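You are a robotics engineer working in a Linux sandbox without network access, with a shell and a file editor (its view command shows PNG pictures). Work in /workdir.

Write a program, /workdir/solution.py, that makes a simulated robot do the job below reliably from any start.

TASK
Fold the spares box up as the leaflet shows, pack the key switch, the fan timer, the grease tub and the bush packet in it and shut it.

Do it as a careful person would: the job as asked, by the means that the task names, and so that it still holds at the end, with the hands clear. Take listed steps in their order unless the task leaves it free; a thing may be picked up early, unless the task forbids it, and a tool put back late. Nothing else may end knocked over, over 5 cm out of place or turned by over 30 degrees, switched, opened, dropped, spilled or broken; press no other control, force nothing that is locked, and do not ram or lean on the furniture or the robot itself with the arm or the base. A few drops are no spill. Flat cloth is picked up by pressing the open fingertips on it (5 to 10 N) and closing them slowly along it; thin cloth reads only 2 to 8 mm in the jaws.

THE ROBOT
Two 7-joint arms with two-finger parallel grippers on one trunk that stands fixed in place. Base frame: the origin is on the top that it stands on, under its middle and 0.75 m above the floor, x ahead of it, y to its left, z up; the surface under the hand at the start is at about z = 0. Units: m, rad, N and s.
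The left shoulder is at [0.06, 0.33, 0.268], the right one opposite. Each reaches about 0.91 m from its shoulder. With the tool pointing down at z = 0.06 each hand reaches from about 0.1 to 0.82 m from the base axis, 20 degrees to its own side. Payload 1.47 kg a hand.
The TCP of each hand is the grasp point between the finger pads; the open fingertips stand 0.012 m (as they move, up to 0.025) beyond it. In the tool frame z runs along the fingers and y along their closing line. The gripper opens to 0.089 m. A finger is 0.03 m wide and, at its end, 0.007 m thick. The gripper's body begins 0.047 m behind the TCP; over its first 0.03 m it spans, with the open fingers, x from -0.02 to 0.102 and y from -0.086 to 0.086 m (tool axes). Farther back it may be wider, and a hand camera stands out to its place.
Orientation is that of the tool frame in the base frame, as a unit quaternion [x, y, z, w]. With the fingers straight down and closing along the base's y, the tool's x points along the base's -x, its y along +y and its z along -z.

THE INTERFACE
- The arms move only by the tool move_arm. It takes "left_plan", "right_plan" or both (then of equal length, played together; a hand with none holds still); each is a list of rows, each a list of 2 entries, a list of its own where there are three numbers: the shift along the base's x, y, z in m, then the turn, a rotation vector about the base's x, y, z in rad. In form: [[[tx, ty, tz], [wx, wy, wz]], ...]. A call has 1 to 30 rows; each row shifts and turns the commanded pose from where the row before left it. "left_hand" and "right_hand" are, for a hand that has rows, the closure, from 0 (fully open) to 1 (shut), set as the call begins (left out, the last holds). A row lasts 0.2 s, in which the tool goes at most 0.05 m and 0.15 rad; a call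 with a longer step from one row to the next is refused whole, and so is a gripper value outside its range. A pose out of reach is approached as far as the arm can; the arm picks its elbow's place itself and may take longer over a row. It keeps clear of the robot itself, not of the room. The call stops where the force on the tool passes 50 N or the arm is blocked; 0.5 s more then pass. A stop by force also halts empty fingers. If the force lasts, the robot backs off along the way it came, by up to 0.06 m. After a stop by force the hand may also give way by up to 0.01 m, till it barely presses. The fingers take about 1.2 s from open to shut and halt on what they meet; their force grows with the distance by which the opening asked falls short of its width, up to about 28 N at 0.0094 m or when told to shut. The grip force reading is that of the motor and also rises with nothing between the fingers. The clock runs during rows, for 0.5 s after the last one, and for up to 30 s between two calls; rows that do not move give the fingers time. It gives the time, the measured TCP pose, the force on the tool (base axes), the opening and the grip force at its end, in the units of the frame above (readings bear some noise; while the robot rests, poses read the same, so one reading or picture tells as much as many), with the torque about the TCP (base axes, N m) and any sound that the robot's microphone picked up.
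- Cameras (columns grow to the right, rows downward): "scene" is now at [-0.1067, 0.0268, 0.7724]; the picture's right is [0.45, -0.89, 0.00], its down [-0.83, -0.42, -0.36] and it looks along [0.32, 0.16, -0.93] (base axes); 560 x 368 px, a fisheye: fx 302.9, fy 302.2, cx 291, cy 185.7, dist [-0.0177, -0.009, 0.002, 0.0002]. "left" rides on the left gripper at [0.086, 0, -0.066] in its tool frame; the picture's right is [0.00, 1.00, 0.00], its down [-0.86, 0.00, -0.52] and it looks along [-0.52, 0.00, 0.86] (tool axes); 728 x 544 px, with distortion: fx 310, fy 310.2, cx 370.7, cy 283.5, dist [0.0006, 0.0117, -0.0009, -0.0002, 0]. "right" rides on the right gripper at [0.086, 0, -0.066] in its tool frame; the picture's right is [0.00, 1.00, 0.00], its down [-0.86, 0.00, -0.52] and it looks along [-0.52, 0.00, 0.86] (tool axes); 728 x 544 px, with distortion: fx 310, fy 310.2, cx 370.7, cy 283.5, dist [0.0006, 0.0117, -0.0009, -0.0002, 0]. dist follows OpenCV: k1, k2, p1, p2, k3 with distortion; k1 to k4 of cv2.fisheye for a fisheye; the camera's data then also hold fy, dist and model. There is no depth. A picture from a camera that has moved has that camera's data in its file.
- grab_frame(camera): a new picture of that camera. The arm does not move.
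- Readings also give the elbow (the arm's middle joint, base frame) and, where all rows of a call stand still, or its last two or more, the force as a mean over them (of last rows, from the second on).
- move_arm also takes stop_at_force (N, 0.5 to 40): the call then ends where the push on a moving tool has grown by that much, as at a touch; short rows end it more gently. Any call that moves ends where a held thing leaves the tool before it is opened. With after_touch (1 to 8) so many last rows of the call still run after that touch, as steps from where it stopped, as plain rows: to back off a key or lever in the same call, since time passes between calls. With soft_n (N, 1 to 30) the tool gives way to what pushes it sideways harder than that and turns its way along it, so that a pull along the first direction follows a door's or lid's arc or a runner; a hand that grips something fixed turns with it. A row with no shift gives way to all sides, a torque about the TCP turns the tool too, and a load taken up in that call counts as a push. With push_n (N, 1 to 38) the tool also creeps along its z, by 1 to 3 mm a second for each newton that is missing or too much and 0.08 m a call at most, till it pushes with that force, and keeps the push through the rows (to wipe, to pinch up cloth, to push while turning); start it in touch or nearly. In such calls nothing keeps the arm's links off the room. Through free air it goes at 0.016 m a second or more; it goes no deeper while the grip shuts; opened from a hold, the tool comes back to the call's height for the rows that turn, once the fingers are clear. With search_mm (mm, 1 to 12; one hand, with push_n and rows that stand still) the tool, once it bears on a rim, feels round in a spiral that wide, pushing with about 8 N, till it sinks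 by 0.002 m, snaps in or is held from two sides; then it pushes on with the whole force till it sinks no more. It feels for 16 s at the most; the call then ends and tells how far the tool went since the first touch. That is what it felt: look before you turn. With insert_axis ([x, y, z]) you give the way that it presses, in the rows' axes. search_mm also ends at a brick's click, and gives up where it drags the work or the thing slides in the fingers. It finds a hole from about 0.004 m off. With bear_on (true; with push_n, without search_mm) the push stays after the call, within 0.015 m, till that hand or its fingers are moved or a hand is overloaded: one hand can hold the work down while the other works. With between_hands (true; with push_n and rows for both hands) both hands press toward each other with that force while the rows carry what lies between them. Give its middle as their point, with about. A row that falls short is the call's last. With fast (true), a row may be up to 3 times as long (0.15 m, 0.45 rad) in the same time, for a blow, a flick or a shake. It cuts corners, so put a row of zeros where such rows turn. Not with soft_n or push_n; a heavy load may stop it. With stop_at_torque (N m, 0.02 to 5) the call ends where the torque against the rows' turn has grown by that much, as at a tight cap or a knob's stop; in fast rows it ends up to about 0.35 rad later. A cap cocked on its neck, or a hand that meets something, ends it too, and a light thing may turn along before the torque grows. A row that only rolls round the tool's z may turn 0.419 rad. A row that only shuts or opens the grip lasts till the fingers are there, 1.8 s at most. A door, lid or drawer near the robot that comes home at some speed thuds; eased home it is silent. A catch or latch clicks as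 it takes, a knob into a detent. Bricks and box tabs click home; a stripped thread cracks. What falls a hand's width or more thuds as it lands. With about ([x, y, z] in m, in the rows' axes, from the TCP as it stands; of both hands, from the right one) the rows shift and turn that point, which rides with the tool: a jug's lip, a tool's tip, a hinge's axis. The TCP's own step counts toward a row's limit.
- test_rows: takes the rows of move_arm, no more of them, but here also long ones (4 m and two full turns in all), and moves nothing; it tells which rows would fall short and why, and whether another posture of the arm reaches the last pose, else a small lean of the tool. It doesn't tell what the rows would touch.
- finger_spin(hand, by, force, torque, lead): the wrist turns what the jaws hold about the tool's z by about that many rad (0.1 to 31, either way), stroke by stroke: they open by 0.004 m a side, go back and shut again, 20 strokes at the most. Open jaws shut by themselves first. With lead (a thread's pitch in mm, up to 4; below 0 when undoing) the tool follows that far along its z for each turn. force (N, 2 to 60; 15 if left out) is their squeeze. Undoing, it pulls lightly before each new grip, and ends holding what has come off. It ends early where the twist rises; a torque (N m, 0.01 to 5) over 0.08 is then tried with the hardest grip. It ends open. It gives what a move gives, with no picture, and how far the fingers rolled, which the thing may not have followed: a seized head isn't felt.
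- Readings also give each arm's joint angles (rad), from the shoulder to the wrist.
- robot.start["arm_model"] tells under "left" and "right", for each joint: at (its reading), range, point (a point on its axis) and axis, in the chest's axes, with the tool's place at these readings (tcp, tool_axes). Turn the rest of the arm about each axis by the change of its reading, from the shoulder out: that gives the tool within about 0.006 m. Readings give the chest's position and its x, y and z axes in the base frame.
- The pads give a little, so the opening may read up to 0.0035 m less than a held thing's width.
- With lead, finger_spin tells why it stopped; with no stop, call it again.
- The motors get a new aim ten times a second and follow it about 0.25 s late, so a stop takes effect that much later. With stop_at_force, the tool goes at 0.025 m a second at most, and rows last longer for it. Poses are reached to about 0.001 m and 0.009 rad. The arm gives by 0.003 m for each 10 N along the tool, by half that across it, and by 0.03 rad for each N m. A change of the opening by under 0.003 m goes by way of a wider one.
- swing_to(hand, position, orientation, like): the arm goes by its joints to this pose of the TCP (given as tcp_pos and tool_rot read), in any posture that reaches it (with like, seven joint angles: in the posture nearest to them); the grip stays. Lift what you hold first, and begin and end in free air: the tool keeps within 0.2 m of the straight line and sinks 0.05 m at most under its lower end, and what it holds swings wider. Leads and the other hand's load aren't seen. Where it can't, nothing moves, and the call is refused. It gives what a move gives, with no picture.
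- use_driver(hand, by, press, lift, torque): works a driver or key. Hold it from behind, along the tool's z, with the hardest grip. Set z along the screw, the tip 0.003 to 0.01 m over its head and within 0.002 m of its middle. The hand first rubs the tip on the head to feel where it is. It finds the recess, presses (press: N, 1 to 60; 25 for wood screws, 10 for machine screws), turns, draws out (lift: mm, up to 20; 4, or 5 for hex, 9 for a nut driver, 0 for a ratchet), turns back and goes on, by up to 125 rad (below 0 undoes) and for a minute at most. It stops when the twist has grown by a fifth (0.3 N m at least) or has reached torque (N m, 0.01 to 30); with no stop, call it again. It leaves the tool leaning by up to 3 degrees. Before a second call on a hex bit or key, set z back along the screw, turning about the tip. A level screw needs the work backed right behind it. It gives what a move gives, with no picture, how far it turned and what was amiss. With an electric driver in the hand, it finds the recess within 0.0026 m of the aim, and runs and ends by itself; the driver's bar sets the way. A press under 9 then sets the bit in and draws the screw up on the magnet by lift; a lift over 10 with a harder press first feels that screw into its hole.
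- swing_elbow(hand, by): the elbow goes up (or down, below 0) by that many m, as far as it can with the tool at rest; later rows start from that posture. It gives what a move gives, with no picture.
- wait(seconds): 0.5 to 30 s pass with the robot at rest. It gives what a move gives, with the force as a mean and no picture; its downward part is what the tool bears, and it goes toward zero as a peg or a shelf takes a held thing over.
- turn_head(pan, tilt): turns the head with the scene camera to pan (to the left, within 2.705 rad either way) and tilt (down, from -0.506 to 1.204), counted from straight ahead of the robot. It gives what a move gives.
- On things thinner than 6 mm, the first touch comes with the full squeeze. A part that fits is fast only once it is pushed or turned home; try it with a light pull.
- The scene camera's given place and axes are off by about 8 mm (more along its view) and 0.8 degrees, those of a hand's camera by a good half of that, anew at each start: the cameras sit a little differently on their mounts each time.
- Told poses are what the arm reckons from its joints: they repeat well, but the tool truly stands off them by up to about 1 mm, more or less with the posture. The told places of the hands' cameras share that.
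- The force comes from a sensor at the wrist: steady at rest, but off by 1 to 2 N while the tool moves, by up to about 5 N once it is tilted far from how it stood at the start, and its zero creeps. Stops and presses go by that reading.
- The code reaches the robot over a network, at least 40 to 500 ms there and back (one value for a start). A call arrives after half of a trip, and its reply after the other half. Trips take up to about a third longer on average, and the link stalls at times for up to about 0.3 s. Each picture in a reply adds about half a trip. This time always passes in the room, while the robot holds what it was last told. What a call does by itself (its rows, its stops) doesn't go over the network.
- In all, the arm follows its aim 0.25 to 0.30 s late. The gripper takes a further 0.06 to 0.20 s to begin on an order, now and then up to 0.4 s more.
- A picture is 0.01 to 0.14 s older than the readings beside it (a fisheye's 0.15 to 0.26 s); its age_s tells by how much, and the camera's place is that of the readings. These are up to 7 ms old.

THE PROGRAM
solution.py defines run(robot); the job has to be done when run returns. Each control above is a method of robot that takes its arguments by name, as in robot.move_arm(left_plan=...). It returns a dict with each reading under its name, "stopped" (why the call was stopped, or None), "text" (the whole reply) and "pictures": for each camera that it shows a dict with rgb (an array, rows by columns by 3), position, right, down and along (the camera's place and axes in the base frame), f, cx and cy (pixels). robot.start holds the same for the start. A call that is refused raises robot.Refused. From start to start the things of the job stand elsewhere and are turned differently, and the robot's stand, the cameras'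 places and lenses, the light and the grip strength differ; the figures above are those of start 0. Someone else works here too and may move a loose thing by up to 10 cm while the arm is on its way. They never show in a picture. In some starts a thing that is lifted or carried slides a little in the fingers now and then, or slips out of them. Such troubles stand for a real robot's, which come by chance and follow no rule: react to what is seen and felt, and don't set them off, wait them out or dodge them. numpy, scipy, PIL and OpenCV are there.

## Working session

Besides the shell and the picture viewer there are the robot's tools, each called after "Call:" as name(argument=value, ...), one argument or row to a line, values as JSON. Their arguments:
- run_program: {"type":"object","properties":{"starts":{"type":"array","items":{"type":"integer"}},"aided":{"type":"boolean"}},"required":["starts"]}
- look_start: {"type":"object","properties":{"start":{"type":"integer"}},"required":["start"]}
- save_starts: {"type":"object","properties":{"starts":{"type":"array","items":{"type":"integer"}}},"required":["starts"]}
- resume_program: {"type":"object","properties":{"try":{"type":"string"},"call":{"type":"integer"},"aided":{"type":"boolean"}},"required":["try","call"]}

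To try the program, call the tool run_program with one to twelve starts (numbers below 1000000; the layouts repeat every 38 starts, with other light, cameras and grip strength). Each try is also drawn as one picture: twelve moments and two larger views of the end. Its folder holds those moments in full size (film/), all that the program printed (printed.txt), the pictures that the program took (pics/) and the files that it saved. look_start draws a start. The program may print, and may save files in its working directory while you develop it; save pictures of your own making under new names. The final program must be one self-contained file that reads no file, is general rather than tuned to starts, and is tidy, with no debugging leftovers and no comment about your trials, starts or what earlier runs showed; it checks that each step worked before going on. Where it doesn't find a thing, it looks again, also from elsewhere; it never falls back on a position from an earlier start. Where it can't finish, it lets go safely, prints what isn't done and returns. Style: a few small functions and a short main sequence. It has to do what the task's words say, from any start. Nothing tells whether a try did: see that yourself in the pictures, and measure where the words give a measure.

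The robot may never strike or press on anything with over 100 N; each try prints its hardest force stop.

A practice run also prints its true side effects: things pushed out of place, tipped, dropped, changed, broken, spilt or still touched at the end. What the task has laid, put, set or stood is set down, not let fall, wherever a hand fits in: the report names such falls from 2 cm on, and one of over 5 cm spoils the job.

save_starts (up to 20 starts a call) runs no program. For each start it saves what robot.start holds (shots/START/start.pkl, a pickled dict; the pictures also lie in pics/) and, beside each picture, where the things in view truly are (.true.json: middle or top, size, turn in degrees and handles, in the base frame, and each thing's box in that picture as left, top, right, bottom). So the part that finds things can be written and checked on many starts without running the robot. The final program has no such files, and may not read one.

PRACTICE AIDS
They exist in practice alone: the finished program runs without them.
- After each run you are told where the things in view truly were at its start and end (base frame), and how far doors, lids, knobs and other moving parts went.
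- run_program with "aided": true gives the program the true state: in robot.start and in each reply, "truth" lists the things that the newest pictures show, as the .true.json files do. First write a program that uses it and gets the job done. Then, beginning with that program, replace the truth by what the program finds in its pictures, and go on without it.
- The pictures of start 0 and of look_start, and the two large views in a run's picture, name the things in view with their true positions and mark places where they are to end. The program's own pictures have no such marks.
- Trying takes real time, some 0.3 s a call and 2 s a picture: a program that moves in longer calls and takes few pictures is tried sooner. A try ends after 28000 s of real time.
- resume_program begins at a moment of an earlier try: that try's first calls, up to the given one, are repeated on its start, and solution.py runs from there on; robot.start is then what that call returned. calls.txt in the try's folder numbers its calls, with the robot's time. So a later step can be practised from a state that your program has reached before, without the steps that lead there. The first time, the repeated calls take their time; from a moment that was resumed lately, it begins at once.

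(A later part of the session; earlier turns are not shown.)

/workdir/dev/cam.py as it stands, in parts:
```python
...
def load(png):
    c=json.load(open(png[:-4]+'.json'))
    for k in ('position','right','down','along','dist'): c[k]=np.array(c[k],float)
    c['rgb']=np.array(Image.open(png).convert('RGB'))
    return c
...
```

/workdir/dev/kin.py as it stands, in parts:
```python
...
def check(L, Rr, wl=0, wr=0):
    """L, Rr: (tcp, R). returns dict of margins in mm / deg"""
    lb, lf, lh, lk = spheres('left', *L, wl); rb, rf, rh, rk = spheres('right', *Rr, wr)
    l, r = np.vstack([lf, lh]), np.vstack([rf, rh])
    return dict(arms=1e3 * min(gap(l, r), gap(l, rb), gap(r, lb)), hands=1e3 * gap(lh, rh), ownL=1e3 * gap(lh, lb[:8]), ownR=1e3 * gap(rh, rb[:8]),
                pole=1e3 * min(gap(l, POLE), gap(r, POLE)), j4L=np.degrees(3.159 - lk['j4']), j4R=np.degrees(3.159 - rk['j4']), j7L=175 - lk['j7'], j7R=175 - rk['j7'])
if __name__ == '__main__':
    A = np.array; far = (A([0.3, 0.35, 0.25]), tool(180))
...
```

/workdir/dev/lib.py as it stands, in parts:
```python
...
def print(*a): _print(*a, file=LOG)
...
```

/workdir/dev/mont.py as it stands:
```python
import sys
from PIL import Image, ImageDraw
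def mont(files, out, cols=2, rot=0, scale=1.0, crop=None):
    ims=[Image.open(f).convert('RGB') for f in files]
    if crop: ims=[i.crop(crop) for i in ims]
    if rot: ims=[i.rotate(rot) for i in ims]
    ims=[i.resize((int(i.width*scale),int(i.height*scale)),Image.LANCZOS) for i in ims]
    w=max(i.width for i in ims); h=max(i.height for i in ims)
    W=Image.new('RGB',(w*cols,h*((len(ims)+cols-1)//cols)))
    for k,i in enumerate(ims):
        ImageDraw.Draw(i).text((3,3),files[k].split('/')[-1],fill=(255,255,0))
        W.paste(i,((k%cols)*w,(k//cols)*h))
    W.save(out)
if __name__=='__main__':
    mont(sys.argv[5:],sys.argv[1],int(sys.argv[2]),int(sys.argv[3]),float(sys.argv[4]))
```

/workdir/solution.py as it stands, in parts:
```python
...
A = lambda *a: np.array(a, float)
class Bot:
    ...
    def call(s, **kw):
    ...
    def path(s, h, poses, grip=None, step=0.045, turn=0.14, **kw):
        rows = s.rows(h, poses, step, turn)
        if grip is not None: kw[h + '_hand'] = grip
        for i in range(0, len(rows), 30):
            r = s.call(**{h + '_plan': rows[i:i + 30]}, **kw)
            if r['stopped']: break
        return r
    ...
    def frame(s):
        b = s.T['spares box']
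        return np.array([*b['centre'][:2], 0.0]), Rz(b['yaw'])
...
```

View /tmp/m.png

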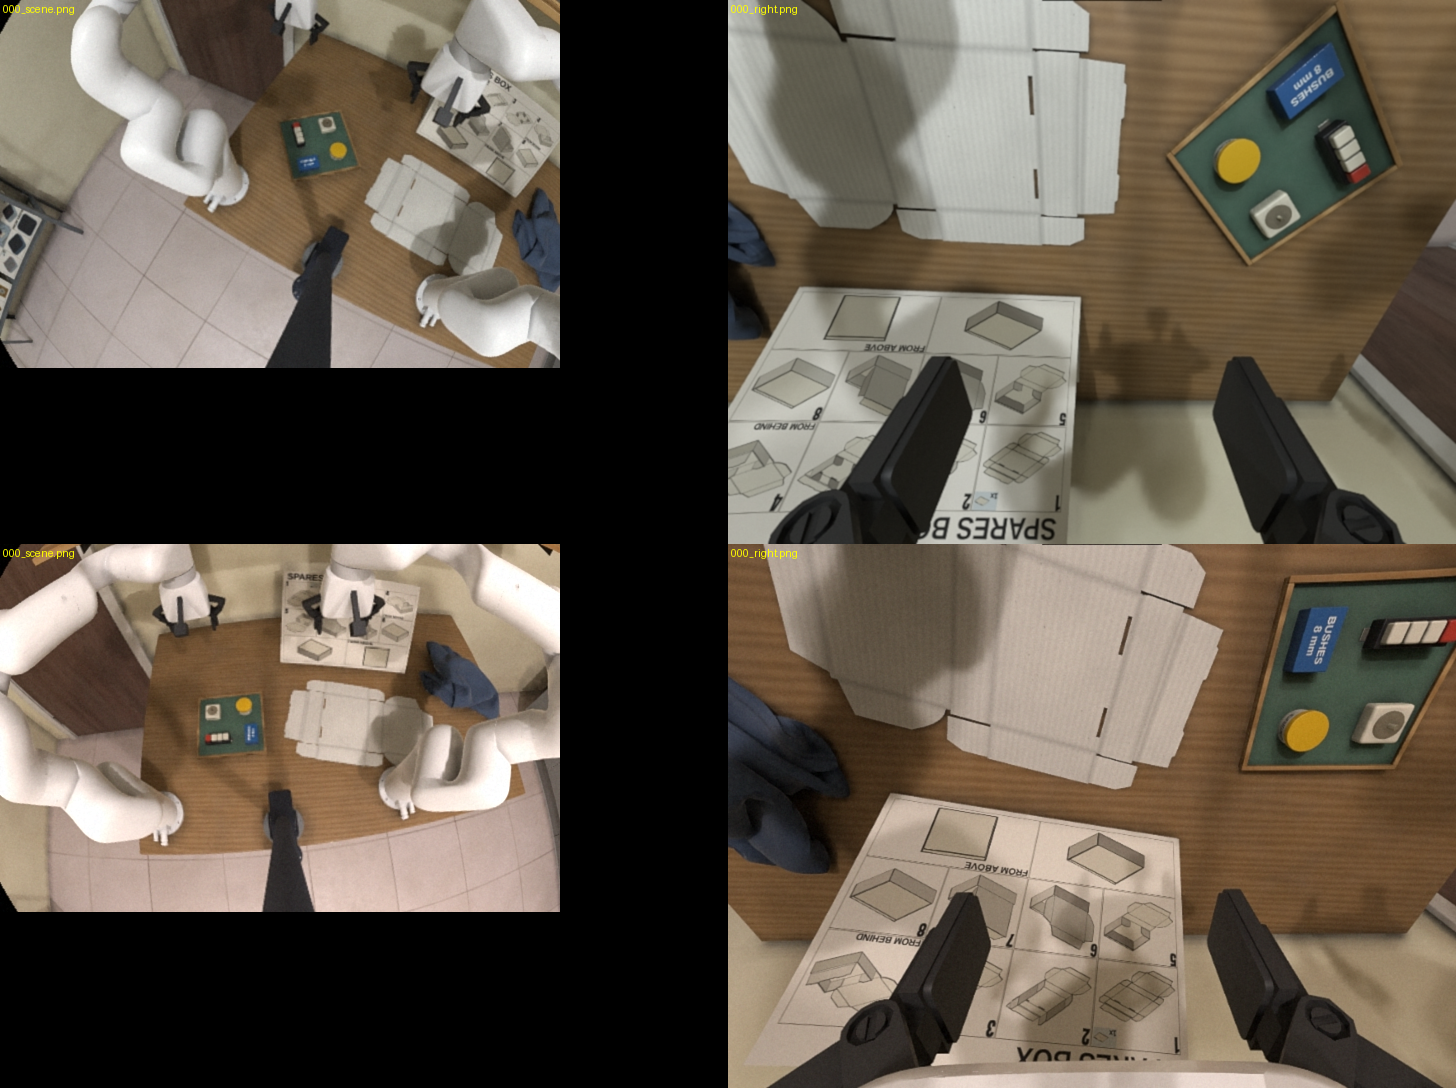

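```bash
cd /workdir && python3 dev/mont.py /tmp/m.png 2 180 1.2 runs/003_start0/pics/002_right.png runs/003_start0/pics/004_right.png runs/003_start0/pics/006_right.png runs/003_start0/pics/009_right.png; python3 -c "
import json
for t in json.load(open('shots/2/pics/000_scene.true.json'))['things']: print(t)
" | cut -c1-420
```

```text
{'name': 'spares box', 'centre': [0.274, -0.196, 0.002], 'size': [0.173, 0.143, 0.003], 'yaw': 178.0, 'tilt': 0, 'foot_top_z': [0.0, 0.003], 'box': [392, 173, 454, 249]}
{'name': 'key switch', 'centre': [0.286, 0.229, 0.022], 'size': [0.084, 0.026, 0.028], 'yaw': -137.0, 'tilt': 0, 'foot_top_z': [0.008, 0.036], 'box': [291, 122, 306, 149]}
{'name': 'spares box inside', 'top': [0.274, -0.197, 0.003], 'size': [0.146, 0.106], 'yaw': 178.0}
{'name': 'fan timer', 'centre': [0.358, 0.173, 0.024], 'size': [0.044, 0.044, 0.032], 'yaw': -137.0, 'tilt': 0, 'foot_top_z': [0.008, 0.04], 'box': [318, 117, 336, 134]}
{'name': 'grease tub', 'centre': [0.291, 0.105, 0.022], 'size': [0.046, 0.046, 0.028], 'yaw': -137.0, 'tilt': 0, 'foot_top_z': [0.008, 0.036], 'box': [330, 143, 347, 160]}
{'name': 'bush packet', 'centre': [0.218, 0.159, 0.019], 'size': [0.056, 0.036, 0.022], 'yaw': -47.0, 'tilt': 0, 'foot_top_z': [0.008, 0.03], 'box': [298, 155, 321, 174]}
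{'name': 'spares tray', 'centre': [0.294, 0.168, 0.007], 'size': [0.2, 0.2, 0.013], 'yaw': -137.0, 'tilt': 0, 'foot_top_z': [0.0, 0.013], 'box': [277, 109, 361, 183]}
{'name': 'fan vane', 'centre': [0.442, -0.05, 0.655], 'size': [0.076, 0.052, 0.022], 'yaw': 0.0, 'tilt': 10, 'foot_top_z': [0.638, 0.673], 'box': [491, -62, 517, -35]}
{'name': 'spares box inner wall', 'centre': [0.28, -0.05, 0.002], 'handles': [[0.281, -0.036, 0.002]], 'moves': 'turns', 'axis': [1.0, -0.04, 0.0], 'pivot': [0.279, -0.072, 0.002], 'now': 0.0, 'shut_open': [90.0, 0.0], 'box': [364, 158, 402, 212]}
{'name': 'spares box wall top', 'centre': [0.279, -0.075, 0.002], 'moves': 'turns', 'axis': [1.0, -0.04, 0.0], 'pivot': [0.279, -0.079, 0.002], 'now': -0.0, 'shut_open': [90.0, 0.0], 'box': [378, 165, 403, 212]}
{'name': 'fan vane', 'centre': [0.442, -0.12, 0.655], 'size': [0.076, 0.052, 0.022], 'yaw': 0.0, 'tilt': 10, 'foot_top_z': [0.638, 0.673], 'box': [528, -41, 552, -15]}
{'name': 'spares box front wall', 'centre': [0.278, -0.101, 0.002], 'moves': 'turns', 'axis': [1.0, -0.04, 0.0], 'pivot': [0.277, -0.124, 0.002], 'now': -0.0, 'shut_open': [90.0, 0.0], 'box': [377, 163, 415, 222]}
{'name': 'fan vane', 'centre': [0.442, 0.02, 0.655], 'size': [0.076, 0.052, 0.022], 'yaw': 0.0, 'tilt': 10, 'foot_top_z': [0.638, 0.673], 'box': [453, -81, 481, -56]}
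{'name': 'spares box left front ear', 'centre': [0.387, -0.104, 0.002], 'handles': [[0.379, -0.081, 0.002]], 'moves': 'turns', 'axis': [1.0, -0.04, 0.0], 'pivot': [0.387, -0.132, 0.002], 'now': -0.0, 'shut_open': [90.0, 0.0], 'box': [400, 155, 422, 172]}
{'name': 'rim cap', 'centre': [0.442, 0.09, 0.645], 'size': [0.014, 0.014, 0.014], 'yaw': -90.0, 'tilt': 0, 'foot_top_z': [0.638, 0.652], 'box': [417, -86, 433, -74]}
{'name': 'fan vane', 'centre': [0.442, -0.19, 0.655], 'size': [0.076, 0.052, 0.022], 'yaw': 0.0, 'tilt': 10, 'foot_top_z': [0.638, 0.673], 'box': [561, -17, 585, 11]}
```

View /tmp/m.png

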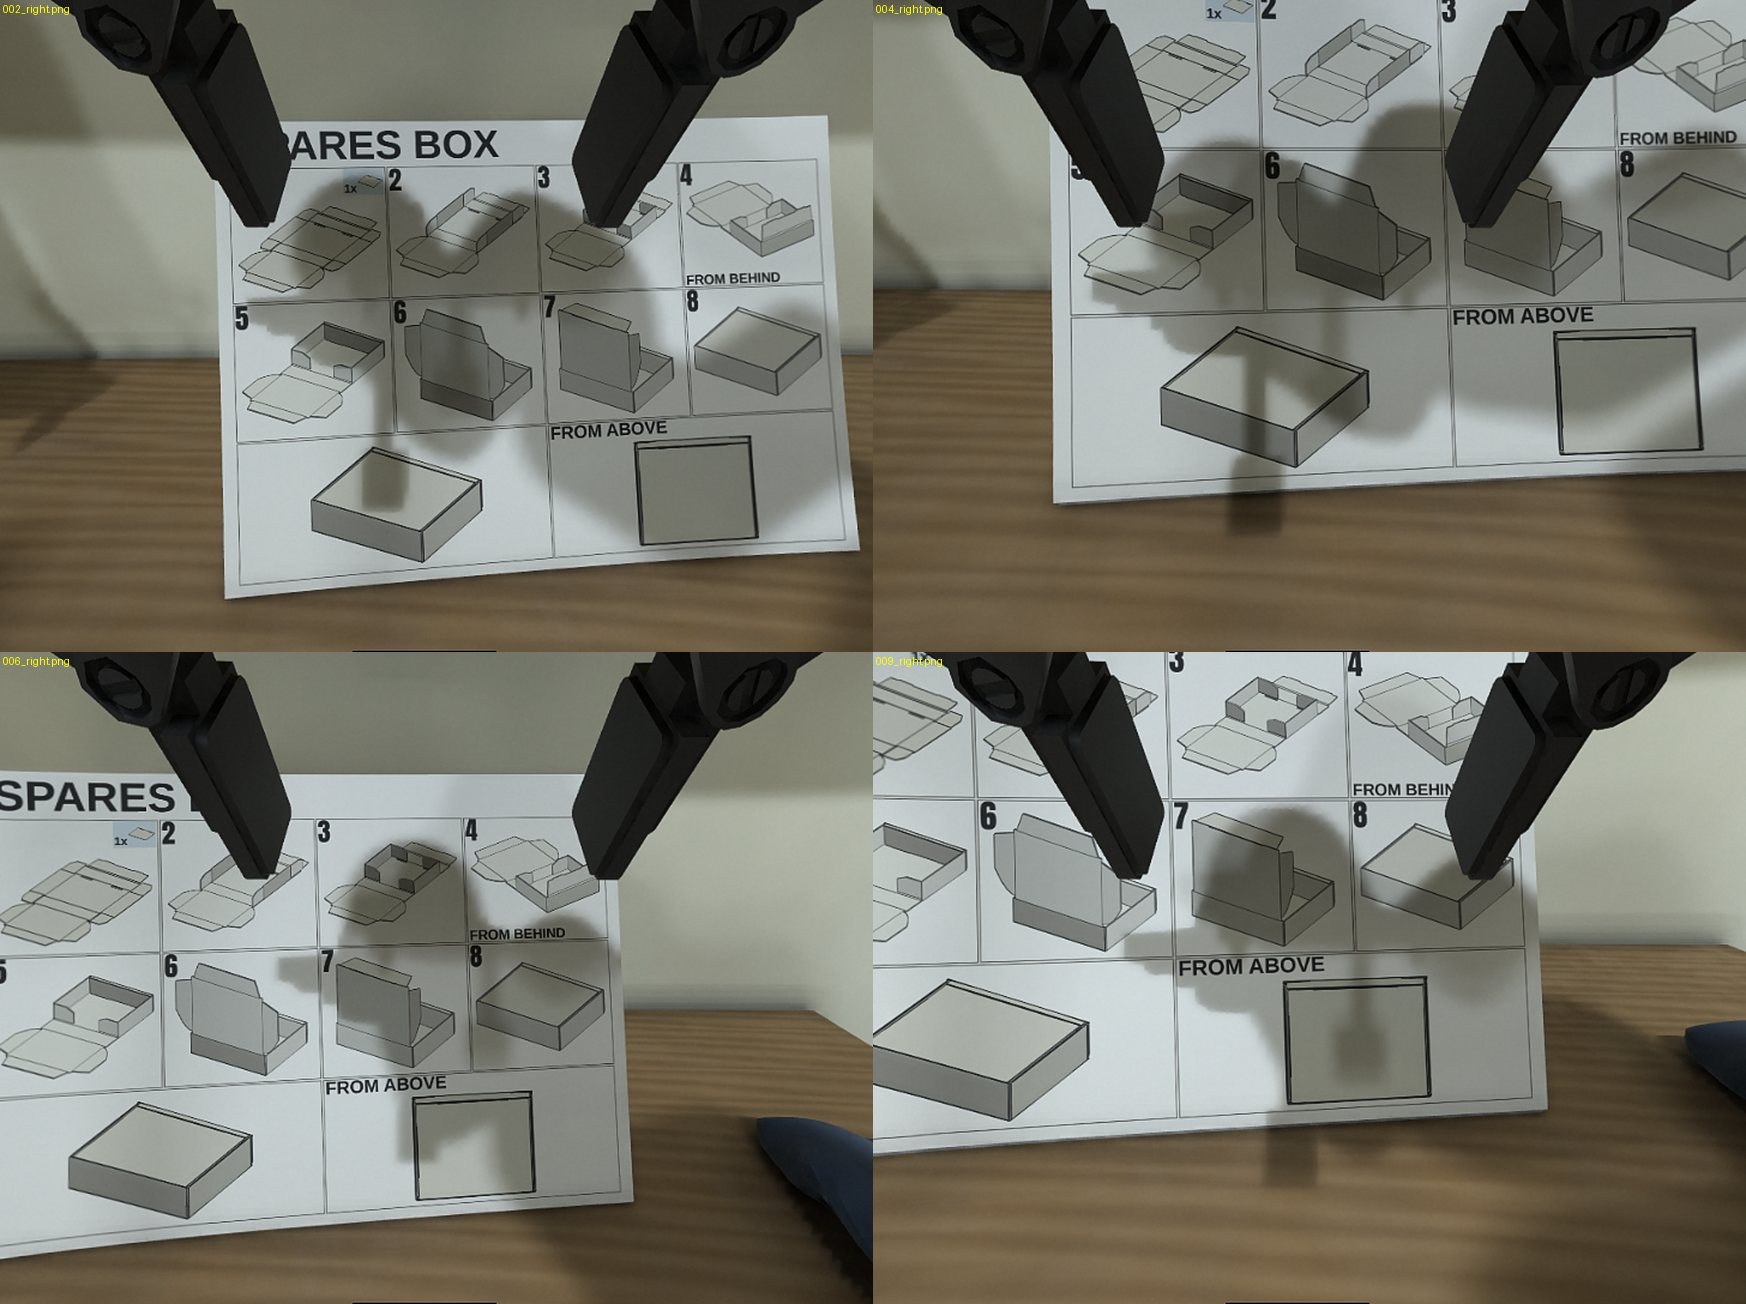

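```bash
cd /workdir && cat > dev/layouts.py <<'EOF'
import json, glob, numpy as np, cv2
def things(n):
    T={}
    for f in sorted(glob.glob(f'/workdir/shots/{n}/pics/*.true.json')):
        for t in json.load(open(f))['things']: T.setdefault(t['name'],t)
    return T
HALF=[(0,-167),(30,-167),(32,-170),(61,-170),(63,-167),(81,-167),(84,-117),(88,-117),(89,-127),(119,-127),(129,-107),(131,-69),(131,69),(129,100),(119,120.5),(89,120.5),(84,122),(105,128),(118,150),(118,227),(82,241),(76,248),(65,284.5),(0,284.5)]
OUT=np.array(HALF+[(-u,v) for u,v in HALF[::-1]])/1000
def rot(a): a=np.radians(a); return np.array([[np.cos(a),-np.sin(a)],[np.sin(a),np.cos(a)]])
if __name__=='__main__':
    S=230; tiles=[]
    for n in range(38):
        T=things(n); im=np.full((int(.8*S),int(1.5*S),3),255,np.uint8)
        P=lambda p: np.round(np.stack([(0.8-np.asarray(p)[...,1])*S,(0.68-np.asarray(p)[...,0])*S],-1)).astype(np.int32)
        def rect(t,c):
            s=np.array(t['size'][:2])/2; q=np.array([[1,1],[1,-1],[-1,-1],[-1,1]])*s@rot(t['yaw']).T+t['centre'][:2]
            cv2.polylines(im,[P(q)],True,c,1)
        if n in (0,2): print({k:(t.get('centre'),t.get('size'),t.get('yaw')) for k,t in T.items() if 'spares box' not in k})
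        for k,t in T.items():
            if k=='spares box': cv2.fillPoly(im,[P(OUT@rot(t['yaw']).T+t['centre'][:2])],(200,200,200)); rect(t,(0,0,0))
            elif 'spares box' not in k and 'size' in t and 'centre' in t and t['centre'][2]<0.3: rect(t,(0,140,0) if 'tray' in k else (200,0,0))
        for c,r in (((.06,.33),.063),((.06,-.33),.063),((0,0),.03)): cv2.circle(im,tuple(P(c).tolist()),int(r*S),(0,0,200),1)
        cv2.putText(im,str(n),(3,14),0,0.5,(0,0,0)); cv2.rectangle(im,(0,0),(im.shape[1]-1,im.shape[0]-1),(0,0,0))
        tiles.append(im)
    tiles+= [tiles[0]*0]*2
    cv2.imwrite('/tmp/m.png',np.vstack([np.hstack(tiles[i:i+5]) for i in range(0,40,5)]))
EOF
python3 dev/layouts.py; cat runs/011_start2/printed.txt | head -20
```

```text
{'key switch': ([0.248, 0.241, 0.022], [0.084, 0.026, 0.028], -175.0), 'fan timer': ([0.271, 0.153, 0.024], [0.044, 0.044, 0.032], -175.0), 'grease tub': ([0.176, 0.139, 0.022], [0.046, 0.046, 0.028], -175.0), 'bush packet': ([0.152, 0.228, 0.019], [0.056, 0.036, 0.022], -85.0), 'box leaflet': ([0.591, -0.155, 0.133], [0.42, 0.193, 0.265], -86.0), 'spares tray': ([0.217, 0.188, 0.007], [0.2, 0.2, 0.013], -175.0), 'rim cap': ([0.442, 0.235, 0.645], [0.014, 0.014, 0.014], -90.0)}
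{'key switch': ([0.286, 0.229, 0.022], [0.084, 0.026, 0.028], -137.0), 'fan timer': ([0.358, 0.173, 0.024], [0.044, 0.044, 0.032], -137.0), 'grease tub': ([0.291, 0.105, 0.022], [0.046, 0.046, 0.028], -137.0), 'bush packet': ([0.218, 0.159, 0.019], [0.056, 0.036, 0.022], -47.0), 'spares tray': ([0.294, 0.168, 0.007], [0.2, 0.2, 0.013], -137.0), 'fan vane': ([0.442, -0.05, 0.655], [0.076, 0.052, 0.022], 0.0), 'rim cap': ([0.442, 0.09, 0.645], [0.014, 0.014, 0.014], -90.0)}
```

View /tmp/m.png

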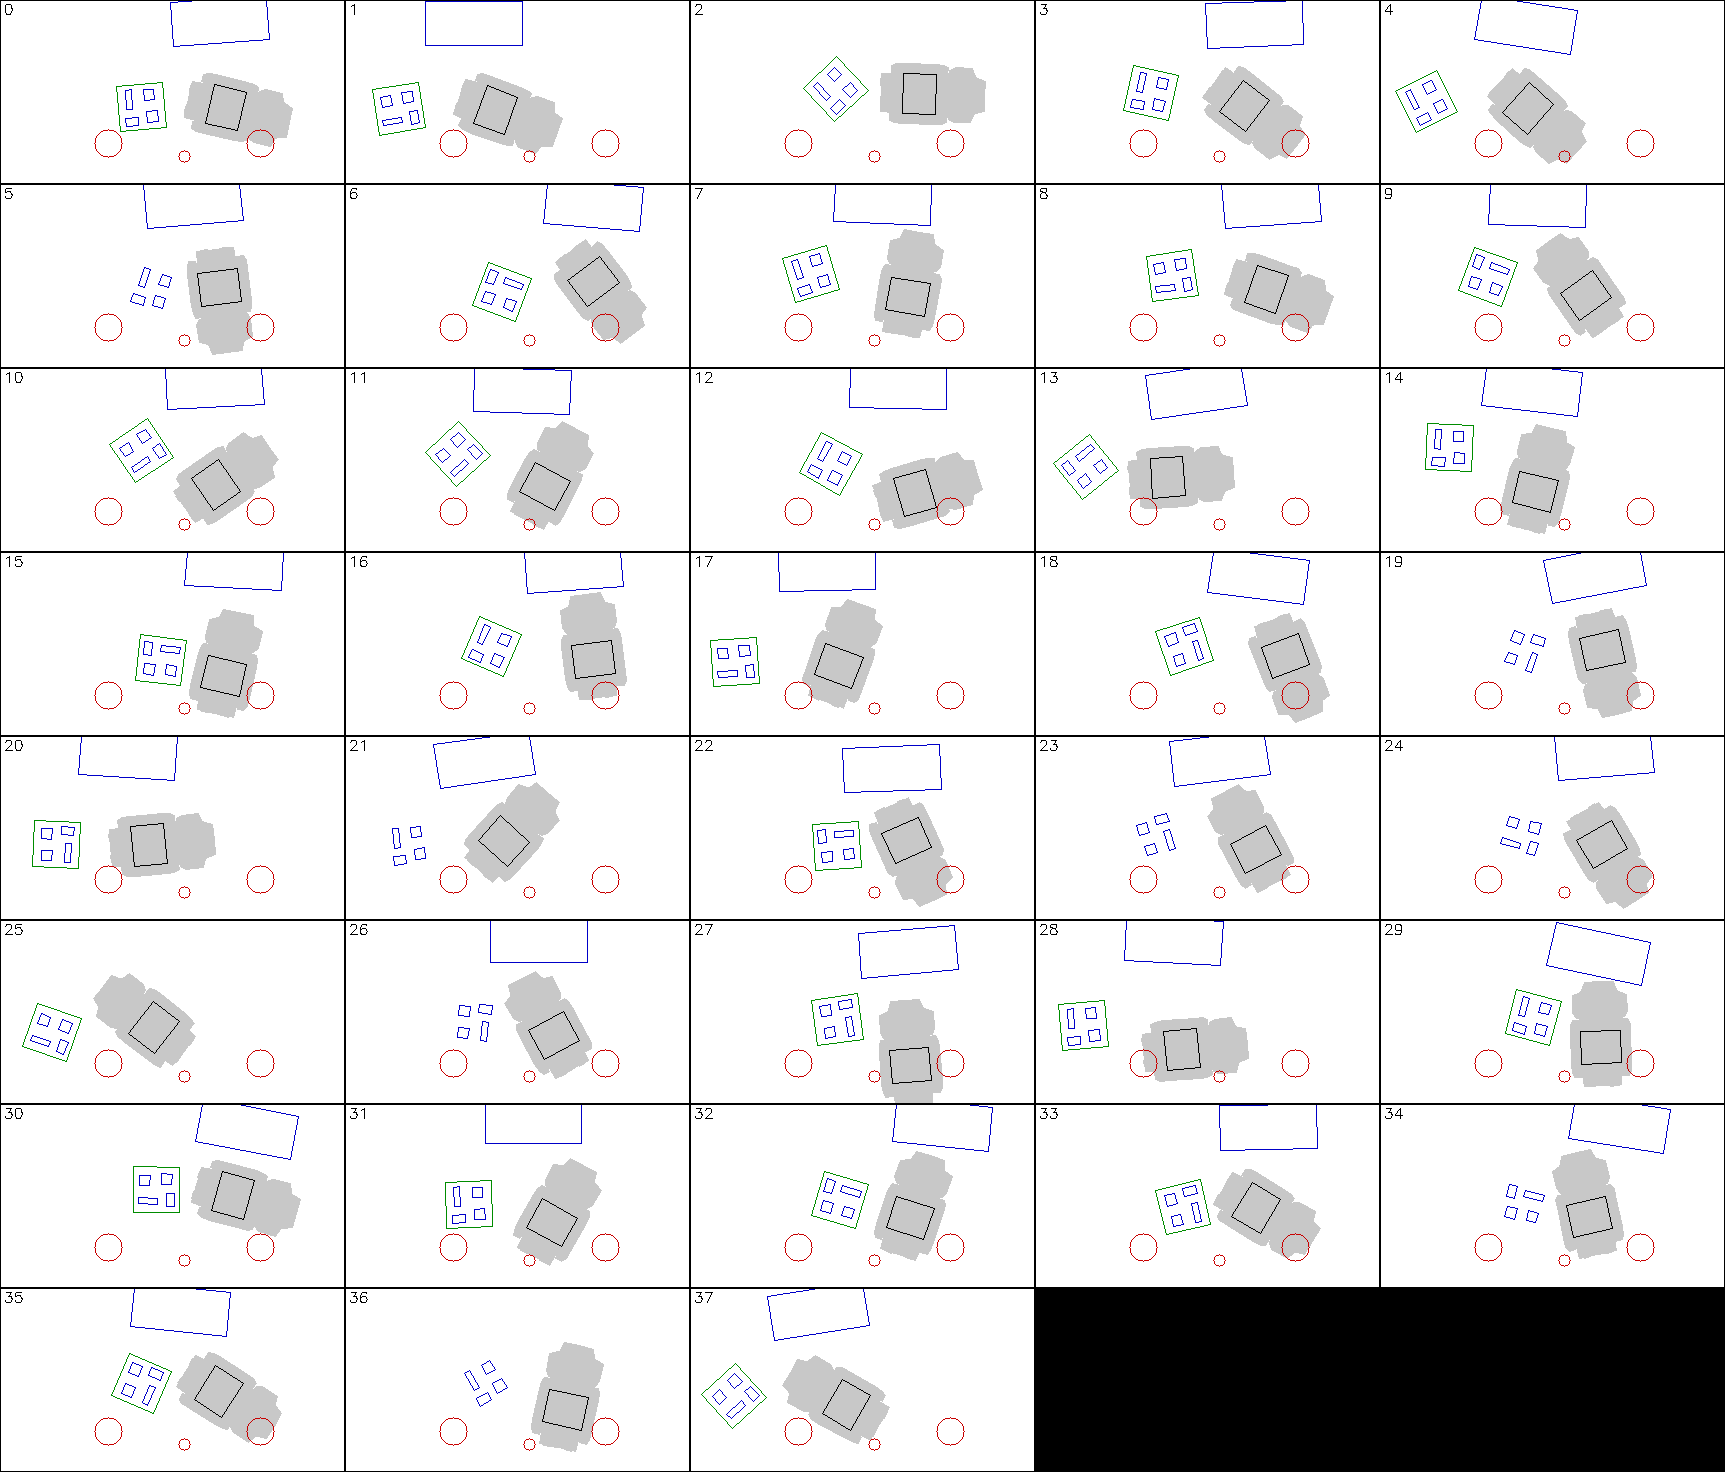

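```bash
cd /workdir && grep -n "push_n" dev/e*.py | head; cat runs/011_start2/calls.txt | cut -c1-220 | head -14; python3 - <<'EOF'
import pickle
s=pickle.load(open('/workdir/shots/2/start.pkl','rb'))
print(s.keys()); print(s['text'][:1500])
EOF
```

```text
dev/e1.py:25:    b.go('right', p + [0.05, 0.03, 0], Rz(13) @ R, step=0.01, push_n=5); b.show('dragged')
dev/e2.py:6:    b.call(left_plan=[[[0, 0, 0], [0, 0, 0]]] * 4, push_n=18, bear_on=True); b.show('hold')
1 5.9 s move_arm
2 10.6 s move_arm
3 12.1 s move_arm
4 13.6 s move_arm
5 15.4 s move_arm
6 16.3 s move_arm
7 18.5 s move_arm
8 19.3 s move_arm
9 21.8 s move_arm
10 22.9 s move_arm
11 24.0 s move_arm
12 25.0 s move_arm
13 26.1 s move_arm
14 27.2 s move_arm
dict_keys(['stopped', 'text', 'clock', 'left_tcp_pos', 'left_tool_rot', 'left_contact_force', 'left_moment', 'left_width', 'left_grip_force', 'left_joint angles', 'left_elbow', 'right_tcp_pos', 'right_tool_rot', 'right_contact_force', 'right_moment', 'right_width', 'right_grip_force', 'right_joint angles', 'right_elbow', 'chest position', 'chest axes', 'head pan, tilt', 'pictures', 'arm_model'])
clock: 0.0
left_tcp_pos: [0.4506, 0.3277, 0.2366]
left_tool_rot: [-0.001, 1.0, -0.001, 0.0]
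left_contact_force: [0.0, 0.0, 0.0]
left_moment: [0.0, 0.0, 0.0]
left_width: 0.0889
left_grip_force: 0.1
left_joint angles: [1.152, -0.536, -0.99, 2.271, -0.469, 1.223, -2.737]
left_elbow: [0.0491, 0.462, 0.535]
right_tcp_pos: [0.3156, -0.0559, 0.3421]
right_tool_rot: [0.0, 1.0, 0.0, 0.0]
right_contact_force: [0.0, 0.0, 0.0]
right_moment: [0.0, 0.0, 0.0]
right_width: 0.0889
right_grip_force: 0.0
right_joint angles: [0.693, -0.354, 0.105, 2.066, 0.037, 1.428, -2.356]
right_elbow: [0.0159, -0.359, 0.5611]
chest position: [0.0, 0.0, 0.2682]
chest axes: [[1.0, 0.0004, 0.0], [-0.0004, 1.0, 0.0], [0.0, 0.0, 1.0]]
head pan, tilt: [0.52, 1.201]
```

```bash
mkdir -p /workdir/src && cd /workdir && cat > src/10_motion.py <<'EOF'
import cv2
import numpy as np
from scipy.spatial.transform import Rotation

LEFT, RIGHT = 'left', 'right'
TIP = 24.0
HALF_FINGER = 15.4
STILL = [[0, 0, 0], [0, 0, 0]]


class Unfinished(Exception):
    """A step of the job could not be done."""


def unit(degrees):
    return np.array([np.cos(np.radians(degrees)), np.sin(np.radians(degrees))])


def turned(points, degrees):
    c, s = unit(degrees)
    return np.asarray(points, float) @ np.array([[c, s], [-s, c]])


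def lean_turn(lean):
    return Rotation.from_rotvec([-lean[1], lean[0], 0], degrees=True)


def attitude(pose):
    return lean_turn(pose[4:]) * Rotation.from_euler('xz', [180, pose[3]], degrees=True)


def tcp(pose):
    return (pose[:3] - attitude(pose).apply([0, 0, TIP])) / 1000


def place(frame, xy, z, azimuth, lean=(0, 0)):
    """A hand pose given in a frame (x, y, yaw) on the table."""
    return np.array([*(frame[:2] + turned(xy, frame[2])), z, azimuth + frame[2], *turned(lean, frame[2])])


def shortening(width):
    """How far fingers opened to this width end short of shut ones."""
    return 54.2 - np.sqrt(55 ** 2 - (width / 2 - 9) ** 2)


class Arms:
    def __init__(self, robot):
        self.robot = robot
        self.reply = dict(robot.start)
        self.aim = {hand: self.pose(hand) for hand in (LEFT, RIGHT)}

    def pose(self, hand):
        rotation = Rotation.from_quat(self.reply[hand + '_tool_rot'])
        down = rotation.apply([0, 0, 1])
        slant = np.hypot(down[0], down[1]) + 1e-9
        lean = -down[:2] / slant * np.degrees(np.arctan2(slant, -down[2]))
        x = (lean_turn(lean).inv() * rotation).apply([1, 0, 0])
        least = -225 if hand == LEFT else -135
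        azimuth = (np.degrees(np.arctan2(x[1], x[0])) - least) % 360 + least
        return np.array([*(1000 * np.array(self.reply[hand + '_tcp_pos']) + TIP * down), azimuth, *lean])

    def force(self, hand):
        return np.array(self.reply[hand + '_contact_force'])

    def width(self, hand):
        return 1000 * self.reply[hand + '_width']

    def rows(self, hand, poses, step):
        line = [self.aim[hand]]
        for pose in poses:
            span = pose - line[-1]
            count = int(max(np.linalg.norm(span[:3]) / step, np.linalg.norm(span[3:]) / 8)) + 1
            line += list(np.linspace(line[-1], pose, count + 1)[1:])
        return [[(tcp(b) - tcp(a)).tolist(), (attitude(b) * attitude(a).inv()).as_rotvec().tolist()]
                for a, b in zip(line, line[1:])]

    def play(self, paths, step=44, width=None, **options):
        """Moves the hands along their paths together; tells whether they got to the end."""
        rows = {hand: self.rows(hand, poses, step) for hand, poses in paths.items()}
        length = max(map(len, rows.values()))
        if width is not None:
            options.update({hand + '_hand': float(np.clip(1 - width / 89, 0, 1)) for hand in paths})
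        for first in range(0, length, 30):
            plans = {hand + '_plan': (r + [STILL] * (length - len(r)))[first:first + 30] for hand, r in rows.items()}
            self.reply.update(self.robot.move_arm(**plans, **options))
            short = bool(self.reply['stopped']) or 'out of reach' in self.reply['text']
            if short:
                break
        for hand, poses in paths.items():
            self.aim[hand] = self.pose(hand) if short or 'push_n' in options else poses[-1]
        return not short

    def move(self, hand, *poses, **options):
        return self.play({hand: poses}, **options)

    def touch(self, hand, pose, force=2.0, step=3):
        """Goes toward the pose till the hand meets something; tells whether it did."""
        self.move(hand, pose, step=step, stop_at_force=force)
        return bool(self.reply['stopped'])

    def raised(self, hand, z):
        pose = self.aim[hand].copy()
        pose[2] = max(pose[2], z)
        return pose

    def over(self, hand, pose, z):
        """The way to a pose from above, crossing at height z or more."""
        above = pose.copy()
        above[2] = max(pose[2], z)
        return [self.raised(hand, z), above, pose]

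    def travel(self, goals, z=70, **options):
        """Takes the hands over what stands on the table to their goals."""
        arrived = self.play({hand: self.over(hand, pose, z) for hand, pose in goals.items()}, **options)
        for hand, pose in goals.items():
            if np.linalg.norm(self.force(hand)) < 2:
                self.aim[hand] = self.pose(hand)
        return self.play({hand: [pose] for hand, pose in goals.items()}) and arrived

    def bear(self, hand, force):
        """Presses straight down, and keeps pressing till that hand is moved again."""
        self.move(hand, *[self.aim[hand]] * 5, push_n=force, bear_on=True)
EOF
cat > src/30_ops.py <<'EOF'


def crease(arms, box, hand, hinge, outward, length, azimuth, preload, angle, lean=(0, 0)):
    """Lifts a flat flap by its edge and folds it over to the angle."""
    def at(r, z):
        return place(box, hinge + (r + HALF_FINGER) * unit(outward), z, azimuth, lean)

    def reach():
        return (turned(arms.pose(hand)[:2] - box[:2], -box[2]) - hinge) @ unit(outward) - HALF_FINGER

    def behind(a):
        c, s = unit(a)
        if a <= 90:
            return at(length * c + 1.5 * s, max(5, length * s - 7.5))
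        return at((length - 9) * c + 1.5 * s, 1.5 + (length - 9) * s - 1.5 * c)

    for squeeze in (preload, preload + 2, preload + 4):
        arms.travel({hand: at(length + 7, 7)}, width=0)
        if not arms.touch(hand, at(length + 7, -5)):
            continue
        table = arms.pose(hand)[2]
        arms.move(hand, at(length + 7, table + 0.2))
        if not arms.touch(hand, at(length - 7, table + 0.2), step=2):
            continue
        edge = reach()
        log('edge', table, edge - length)
        start = [at(edge + 1, table - 1.5)] * 2 + [at(edge - squeeze, table - 2.5)] * 2
        arc = [at(edge - length + (length - squeeze) * unit(a)[0], table - 1 + (length - squeeze) * unit(a)[1])
               for a in np.arange(3, 49, 3)]
        arms.move(hand, *start, *arc, step=2.5 if length < 50 else 5)
        log('lifted', arms.force(hand), arms.pose(hand))
        under = [at(length + 6, arc[-1][2]), at(length + 6, 5)]
        arms.move(hand, *under, *[behind(a) for a in np.arange(10, 71, 10)], step=12)
        log('under', arms.force(hand))
        if arms.force(hand)[:2] @ unit(outward + box[2]) > 1:
            break
    else:
        raise Unfinished('a flap could not be lifted')
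    if angle > 70:
        arms.move(hand, *[behind(a) for a in np.linspace(80, angle, 9)], step=12)
        log('folded', arms.force(hand))
        snap(arms, hand)
        arms.move(hand, *[behind(a) for a in np.linspace(angle, 90, 5)], at(length / 2, length), step=12)


def hold(arms, box, hand, xy, azimuth, force=30, lean=(0, 0)):
    arms.travel({hand: place(box, xy, 7, azimuth, lean)}, width=0)
    arms.bear(hand, force)


def fold_ear(arms, box, hand, sx, sy, lean, angle=140):
    azimuth = 70 * sy

    def at(a, gap=0.0):
        along, normal = unit(a)[::-1] * [-sx, sy], unit(a) * [sx, sy]
        bulk = np.abs(turned(normal, -azimuth)) @ [HALF_FINGER, 7]
        return place(box, np.array([88 * sx, 68 * sy]) + 32 * along + (bulk + 1.5 + gap) * normal, 20, azimuth, lean)

    arms.travel({hand: at(0, 16)}, width=0)
    arms.move(hand, *[at(a) for a in np.linspace(0, angle, 15)], step=10)
    log('ear', arms.force(hand), arms.pose(hand))
    snap(arms, hand)
    arms.move(hand, at(angle - 15), at(angle - 30), step=10)
    arms.move(hand, arms.raised(hand, 70))
    snap(arms, hand)


def drag(arms, box, goal, hand, azimuth):
    z = -shortening(89)
    arms.travel({hand: place(box, (0, 0), z + 8, azimuth)}, width=89)
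    arms.touch(hand, place(box, (0, 0), z - 4, azimuth))
    z = arms.pose(hand)[2] - 4.5
    arms.move(hand, place(box, (0, 0), z, azimuth))
    log('press', arms.force(hand), arms.pose(hand))
    arms.move(hand, place(goal, (0, 0), z, azimuth), step=12)
    log('dragged', arms.force(hand), arms.pose(hand))
    arms.move(hand, arms.raised(hand, 70))
EOF
cat > dev/shim.py <<'EOF'

# ---- development shim
np.set_printoptions(precision=1, suppress=True, linewidth=170)
LOG = open('log.txt', 'w', buffering=1)
CALLS = [0]
def log(*a):
    print(f'[{CALLS[0]}]', *[np.round(x, 1) if isinstance(x, (float, np.ndarray)) else x for x in a], file=LOG)
TRUTH = {}
class Spy:
    def __init__(s, r, first=0): s.r = r; s.start = r.start; s.Refused = r.Refused; CALLS[0] = first; s.note(r.start)
    def note(s, r):
        for t in r.get('truth') or []: TRUTH[t['name'].replace('spares box ', '')] = t
    def __getattr__(s, name):
        def f(**kw):
            r = getattr(s.r, name)(**kw); CALLS[0] += 1; s.note(r)
            if name != 'grab_frame':
                for l in r['text'].split('\n'):
                    if l and not l.startswith(('clock', 'left_', 'right_', 'chest', 'head', 'left joints', 'right joints')) and 'changed by as much as was asked' not in l: log('  >', l[:230])
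            return r
        return f
SHORT = {'left side': 'Sf', 'right side': 'Sn', 'left front ear': 'FEf', 'right front ear': 'FEn', 'left back ear': 'BEf', 'right back ear': 'BEn', 'front wall': 'FW', 'wall top': 'WT', 'inner wall': 'IW',
         'back wall': 'BW', 'lid': 'LID', 'left lid wing': 'Wf', 'right lid wing': 'Wn', 'lid flap': 'TUCK'}
def snap(arms, cam):
    r = arms.robot.grab_frame(camera=cam); out = []
    for t in r.get('truth') or []:
        n = t['name'].replace('spares box ', '')
        if n in SHORT and abs(t['now']) > 0.9: out.append(f"{SHORT[n]}={t['now']:.0f}")
        if n == 'spares box': out.append(f"box={t['centre']},{t['yaw']},{t['tilt']}")
    log('   snap', cam, f"t={arms.reply['clock']:.0f}", *sorted(out))
    return r['pictures'][cam]
def true_box():
    t = TRUTH['spares box']
    return np.array([t['centre'][0] * 1000, t['centre'][1] * 1000, t['yaw'] % 360 - 180])
PARK = {LEFT: np.array([300, 200, 150, 0, 0, 0.]), RIGHT: np.array([300, -420, 150, 0, 0, 0.])}
EOF
cat > dev/mk.sh <<'EOF'
#!/bin/bash
cd /workdir; cat src/[0-8]*.py dev/shim.py dev/$1.py > solution.py; python3 -c "import ast;ast.parse(open('solution.py').read())"
EOF
cat > dev/e5.py <<'EOF'

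def run(robot):
    arms = Arms(Spy(robot)); A = np.array
    box = true_box(); log('box', box, arms.aim)
    arms.play({LEFT: [A([380, 200, 200, -180, 0, 0.])], RIGHT: [A([300, -200, 200, 0, 0, 0.])]})
    for w in (70, 50, 30, 15, 5):
        arms.move(LEFT, arms.aim[LEFT], width=w); log(w, arms.width(LEFT))
    drag(arms, box, A([292, -188, 0.]), RIGHT, 0)
    snap(arms, RIGHT); box = true_box()
    hold(arms, box, RIGHT, (-45, -45), -45)
    crease(arms, box, LEFT, A([86.5, 45]), 0, 44.5, -180, 7, 147)
    arms.move(LEFT, arms.raised(LEFT, 70)); snap(arms, LEFT)
    arms.move(RIGHT, arms.raised(RIGHT, 70))
    arms.travel({LEFT: place(box, (60, 100), 70, 45), RIGHT: place(box, (-150, 0), 70, 180, (10, 0))})
    box = true_box()
    hold(arms, box, LEFT, (50, 45), 45)
    crease(arms, box, RIGHT, A([-86.5, 40]), 180, 44.5, 180, 7, 147)
    arms.move(RIGHT, arms.raised(RIGHT, 70)); snap(arms, RIGHT); snap(arms, 'scene')
    box = true_box()
    arms.travel({RIGHT: place(box, (-100, -100), 70, -70, (20, 5))})
    fold_ear(arms, box, RIGHT, -1, -1, (22, 5))
    fold_ear(arms, box, RIGHT, 1, -1, (0, 0))
    arms.travel({LEFT: place(box, (60, 120), 70, 70)})
    hold(arms, box, RIGHT, (0, -35), -70)
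    fold_ear(arms, box, LEFT, 1, 1, (0, 0))
    fold_ear(arms, box, LEFT, -1, 1, (0, 0))
    snap(arms, 'scene')
EOF
cat > dev/dry.py <<'EOF'
"""Plays solution.py on a robot without physics and reports the least kinematic margins per call."""
import sys, pickle, json, glob, numpy as np, os
sys.path.insert(0,'/workdir/dev'); import kin
from scipy.spatial.transform import Rotation as Rot
from layouts import things
LIM=dict(arms=20,hands=0,ownL=30,ownR=30,pole=5,j4L=-3,j4R=-3,j7L=5,j7R=5)
class Fake:
    class Refused(Exception): pass
    def __init__(s,n,box=None):
        s.start=pickle.load(open(f'/workdir/shots/{n}/start.pkl','rb')); s.T=things(n); s.st=dict(s.start); s.n=0
        if box is not None: s.T['spares box']['centre'][:2]=[box[0]/1e3,box[1]/1e3]; s.T['spares box']['yaw']=box[2]+180
        s.start['truth']=list(s.T.values()); s.worst={}
    def pose(s,h): return np.array(s.st[h+'_tcp_pos']),Rot.from_quat(s.st[h+'_tool_rot']).as_matrix()
    def move_arm(s,**kw):
        s.n+=1; n=len(kw.get('left_plan') or kw.get('right_plan')); assert n<=30; w={}
        stop='stop_at_force' in kw; s.st['clock']+=0.6+0.2*n
        for i in range(n):
            for h in ('left','right'):
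                if h+'_plan' in kw:
                    d,r=map(np.array,kw[h+'_plan'][i]); assert np.linalg.norm(d)<=0.05 and np.linalg.norm(r)<=0.15,(d,r)
                    if stop: d=d*0.55
                    p,R=s.pose(h); s.st[h+'_tcp_pos']=list(p+d); s.st[h+'_tool_rot']=list((Rot.from_rotvec(r)*Rot.from_matrix(R)).as_quat())
                    if h+'_hand' in kw: s.st[h+'_width']=0.089*(1-kw[h+'_hand'])
            if i%2==0 or i==n-1:
                m=kin.check(s.pose('left'),s.pose('right'),s.st['left_width'],s.st['right_width'])
                for k,v in m.items(): w[k]=min(w.get(k,1e9),v)
        bad={k:round(v) for k,v in w.items() if v<LIM[k]}
        if bad: print('call',s.n,bad,*[np.round(s.pose(h)[0]*1e3) for h in ('left','right')],[f.name+':'+str(f.lineno) for f in __import__('traceback').extract_stack() if f.filename.endswith('solution.py')][:2])
        return dict(s.st,stopped='touch' if stop else None,text='',truth=[])
    def grab_frame(s,camera): s.n+=1; return dict(s.st,truth=[],pictures={camera:None})
    def wait(s,**k): s.n+=1; return dict(s.st,text='')
    turn_head=wait
if __name__=='__main__':
    os.chdir('/tmp'); sys.path.insert(0,'/workdir'); import solution
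    class Yes(np.ndarray):
        def __matmul__(s,o): return 9.0
    solution.Arms.force=lambda s,h: np.zeros(3).view(Yes)
    f=Fake(int(sys.argv[1]),[float(x) for x in sys.argv[2:]] or None); solution.run(f); print('calls',f.n,'clock',f.st['clock'])
EOF
dev/mk.sh e5 && python3 dev/dry.py 2 292 -188 0
```

```text
call 1 {'j7L': 0} [380. 200. 224.] [ 300. -200.  224.] ['run:238', 'play:85']
call 30 {'arms': 0, 'hands': 0} [352. -88.  94.] [ 146. -188.   94.] ['run:247', 'travel:114']
call 43 {'arms': 11} [ 342. -143.   31.] [ 219. -148.   46.] ['run:250', 'crease:162']
call 45 {'arms': 11} [ 342. -143.   31.] [ 168. -148.   68.] ['run:250', 'crease:165']
call 54 {'arms': -22} [ 342. -143.   31.] [ 248. -241.   42.] ['run:254', 'fold_ear:182']
call 56 {'arms': -13} [ 342. -143.   31.] [ 249. -259.   42.] ['run:254', 'fold_ear:185']
call 57 {'arms': -4} [ 342. -143.   31.] [ 249. -259.   92.] ['run:254', 'fold_ear:186']
call 59 {'arms': 4} [ 342. -143.   31.] [ 409. -288.   44.] ['run:255', 'fold_ear:181']
call 61 {'arms': -2} [ 342. -143.   31.] [ 349. -240.   44.] ['run:255', 'fold_ear:182']
call 63 {'arms': 3} [ 342. -143.   31.] [ 344. -262.   44.] ['run:255', 'fold_ear:185']
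call 73 {'arms': 5} [ 349. -136.   44.] [ 292. -223.   31.] ['run:258', 'fold_ear:182']
call 75 {'arms': 8} [ 344. -114.   44.] [ 292. -223.   31.] ['run:258', 'fold_ear:185']
call 80 {'arms': 6} [ 239. -133.   44.] [ 292. -223.   31.] ['run:259', 'fold_ear:182']
call 82 {'arms': 13} [ 240. -115.   44.] [ 292. -223.   31.] ['run:259', 'fold_ear:185']
calls 85 clock 126.39999999999998
```

```bash
cd /workdir && cat > dev/e5.py <<'EOF'

def run(robot):
    arms = Arms(Spy(robot)); A = np.array
    box = true_box(); log('box', box, arms.aim)
    arms.play({LEFT: [A([380, 100, 200, -180, 0, 0.])], RIGHT: [A([300, -200, 200, 0, 0, 0.])]})
    for w in (70, 50, 30, 15, 5):
        arms.move(LEFT, arms.aim[LEFT], width=w); log(w, arms.width(LEFT))
    drag(arms, box, A([292, -188, 0.]), RIGHT, 0)
    snap(arms, RIGHT); box = true_box()
    hold(arms, box, RIGHT, (-45, -45), -45)
    crease(arms, box, LEFT, A([86.5, 45]), 0, 44.5, -180, 7, 147)
    arms.move(LEFT, arms.raised(LEFT, 70)); snap(arms, LEFT)
    arms.move(RIGHT, arms.raised(RIGHT, 70))
    arms.travel({LEFT: place(box, (50, 55), 70, 45, (5, 5)), RIGHT: place(box, (-150, 30), 70, 180)})
    box = true_box()
    hold(arms, box, LEFT, (45, 50), 45, lean=(5, 5))
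    crease(arms, box, RIGHT, A([-86.5, 40]), 180, 44.5, 180, 7, 147)
    arms.move(RIGHT, arms.raised(RIGHT, 70)); snap(arms, RIGHT); snap(arms, 'scene')
    box = true_box()
    arms.travel({RIGHT: place(box, (-120, -100), 70, -70, (20, 0)), LEFT: place(box, (0, 58), 70, 70, (0, 10))})
    hold(arms, box, LEFT, (0, 58), 70, force=15, lean=(0, 10))
    fold_ear(arms, box, RIGHT, -1, -1, (22, -3))
    fold_ear(arms, box, RIGHT, 1, -1, (0, -5))
    arms.travel({LEFT: place(box, (60, 120), 70, 70), RIGHT: place(box, (0, -40), 70, -70, (0, -10))})
    hold(arms, box, RIGHT, (0, -40), -70, force=15, lean=(0, -10))
    fold_ear(arms, box, LEFT, 1, 1, (0, 5))
    fold_ear(arms, box, LEFT, -1, 1, (0, 5))
    snap(arms, 'scene')
EOF
dev/mk.sh e5 && python3 dev/dry.py 2 292 -188 0
```

```text
call 1 {'j7L': 1} [380. 100. 224.] [ 300. -200.  224.] ['run:238', 'play:85']
call 30 {'arms': -5, 'hands': -5} [ 344. -131.   94.] [ 142. -158.   94.] ['run:247', 'travel:114']
call 49 {'arms': 5} [ 292. -126.   94.] [ 179. -275.   93.] ['run:253', 'travel:114']
calls 88 clock 128.79999999999995
```

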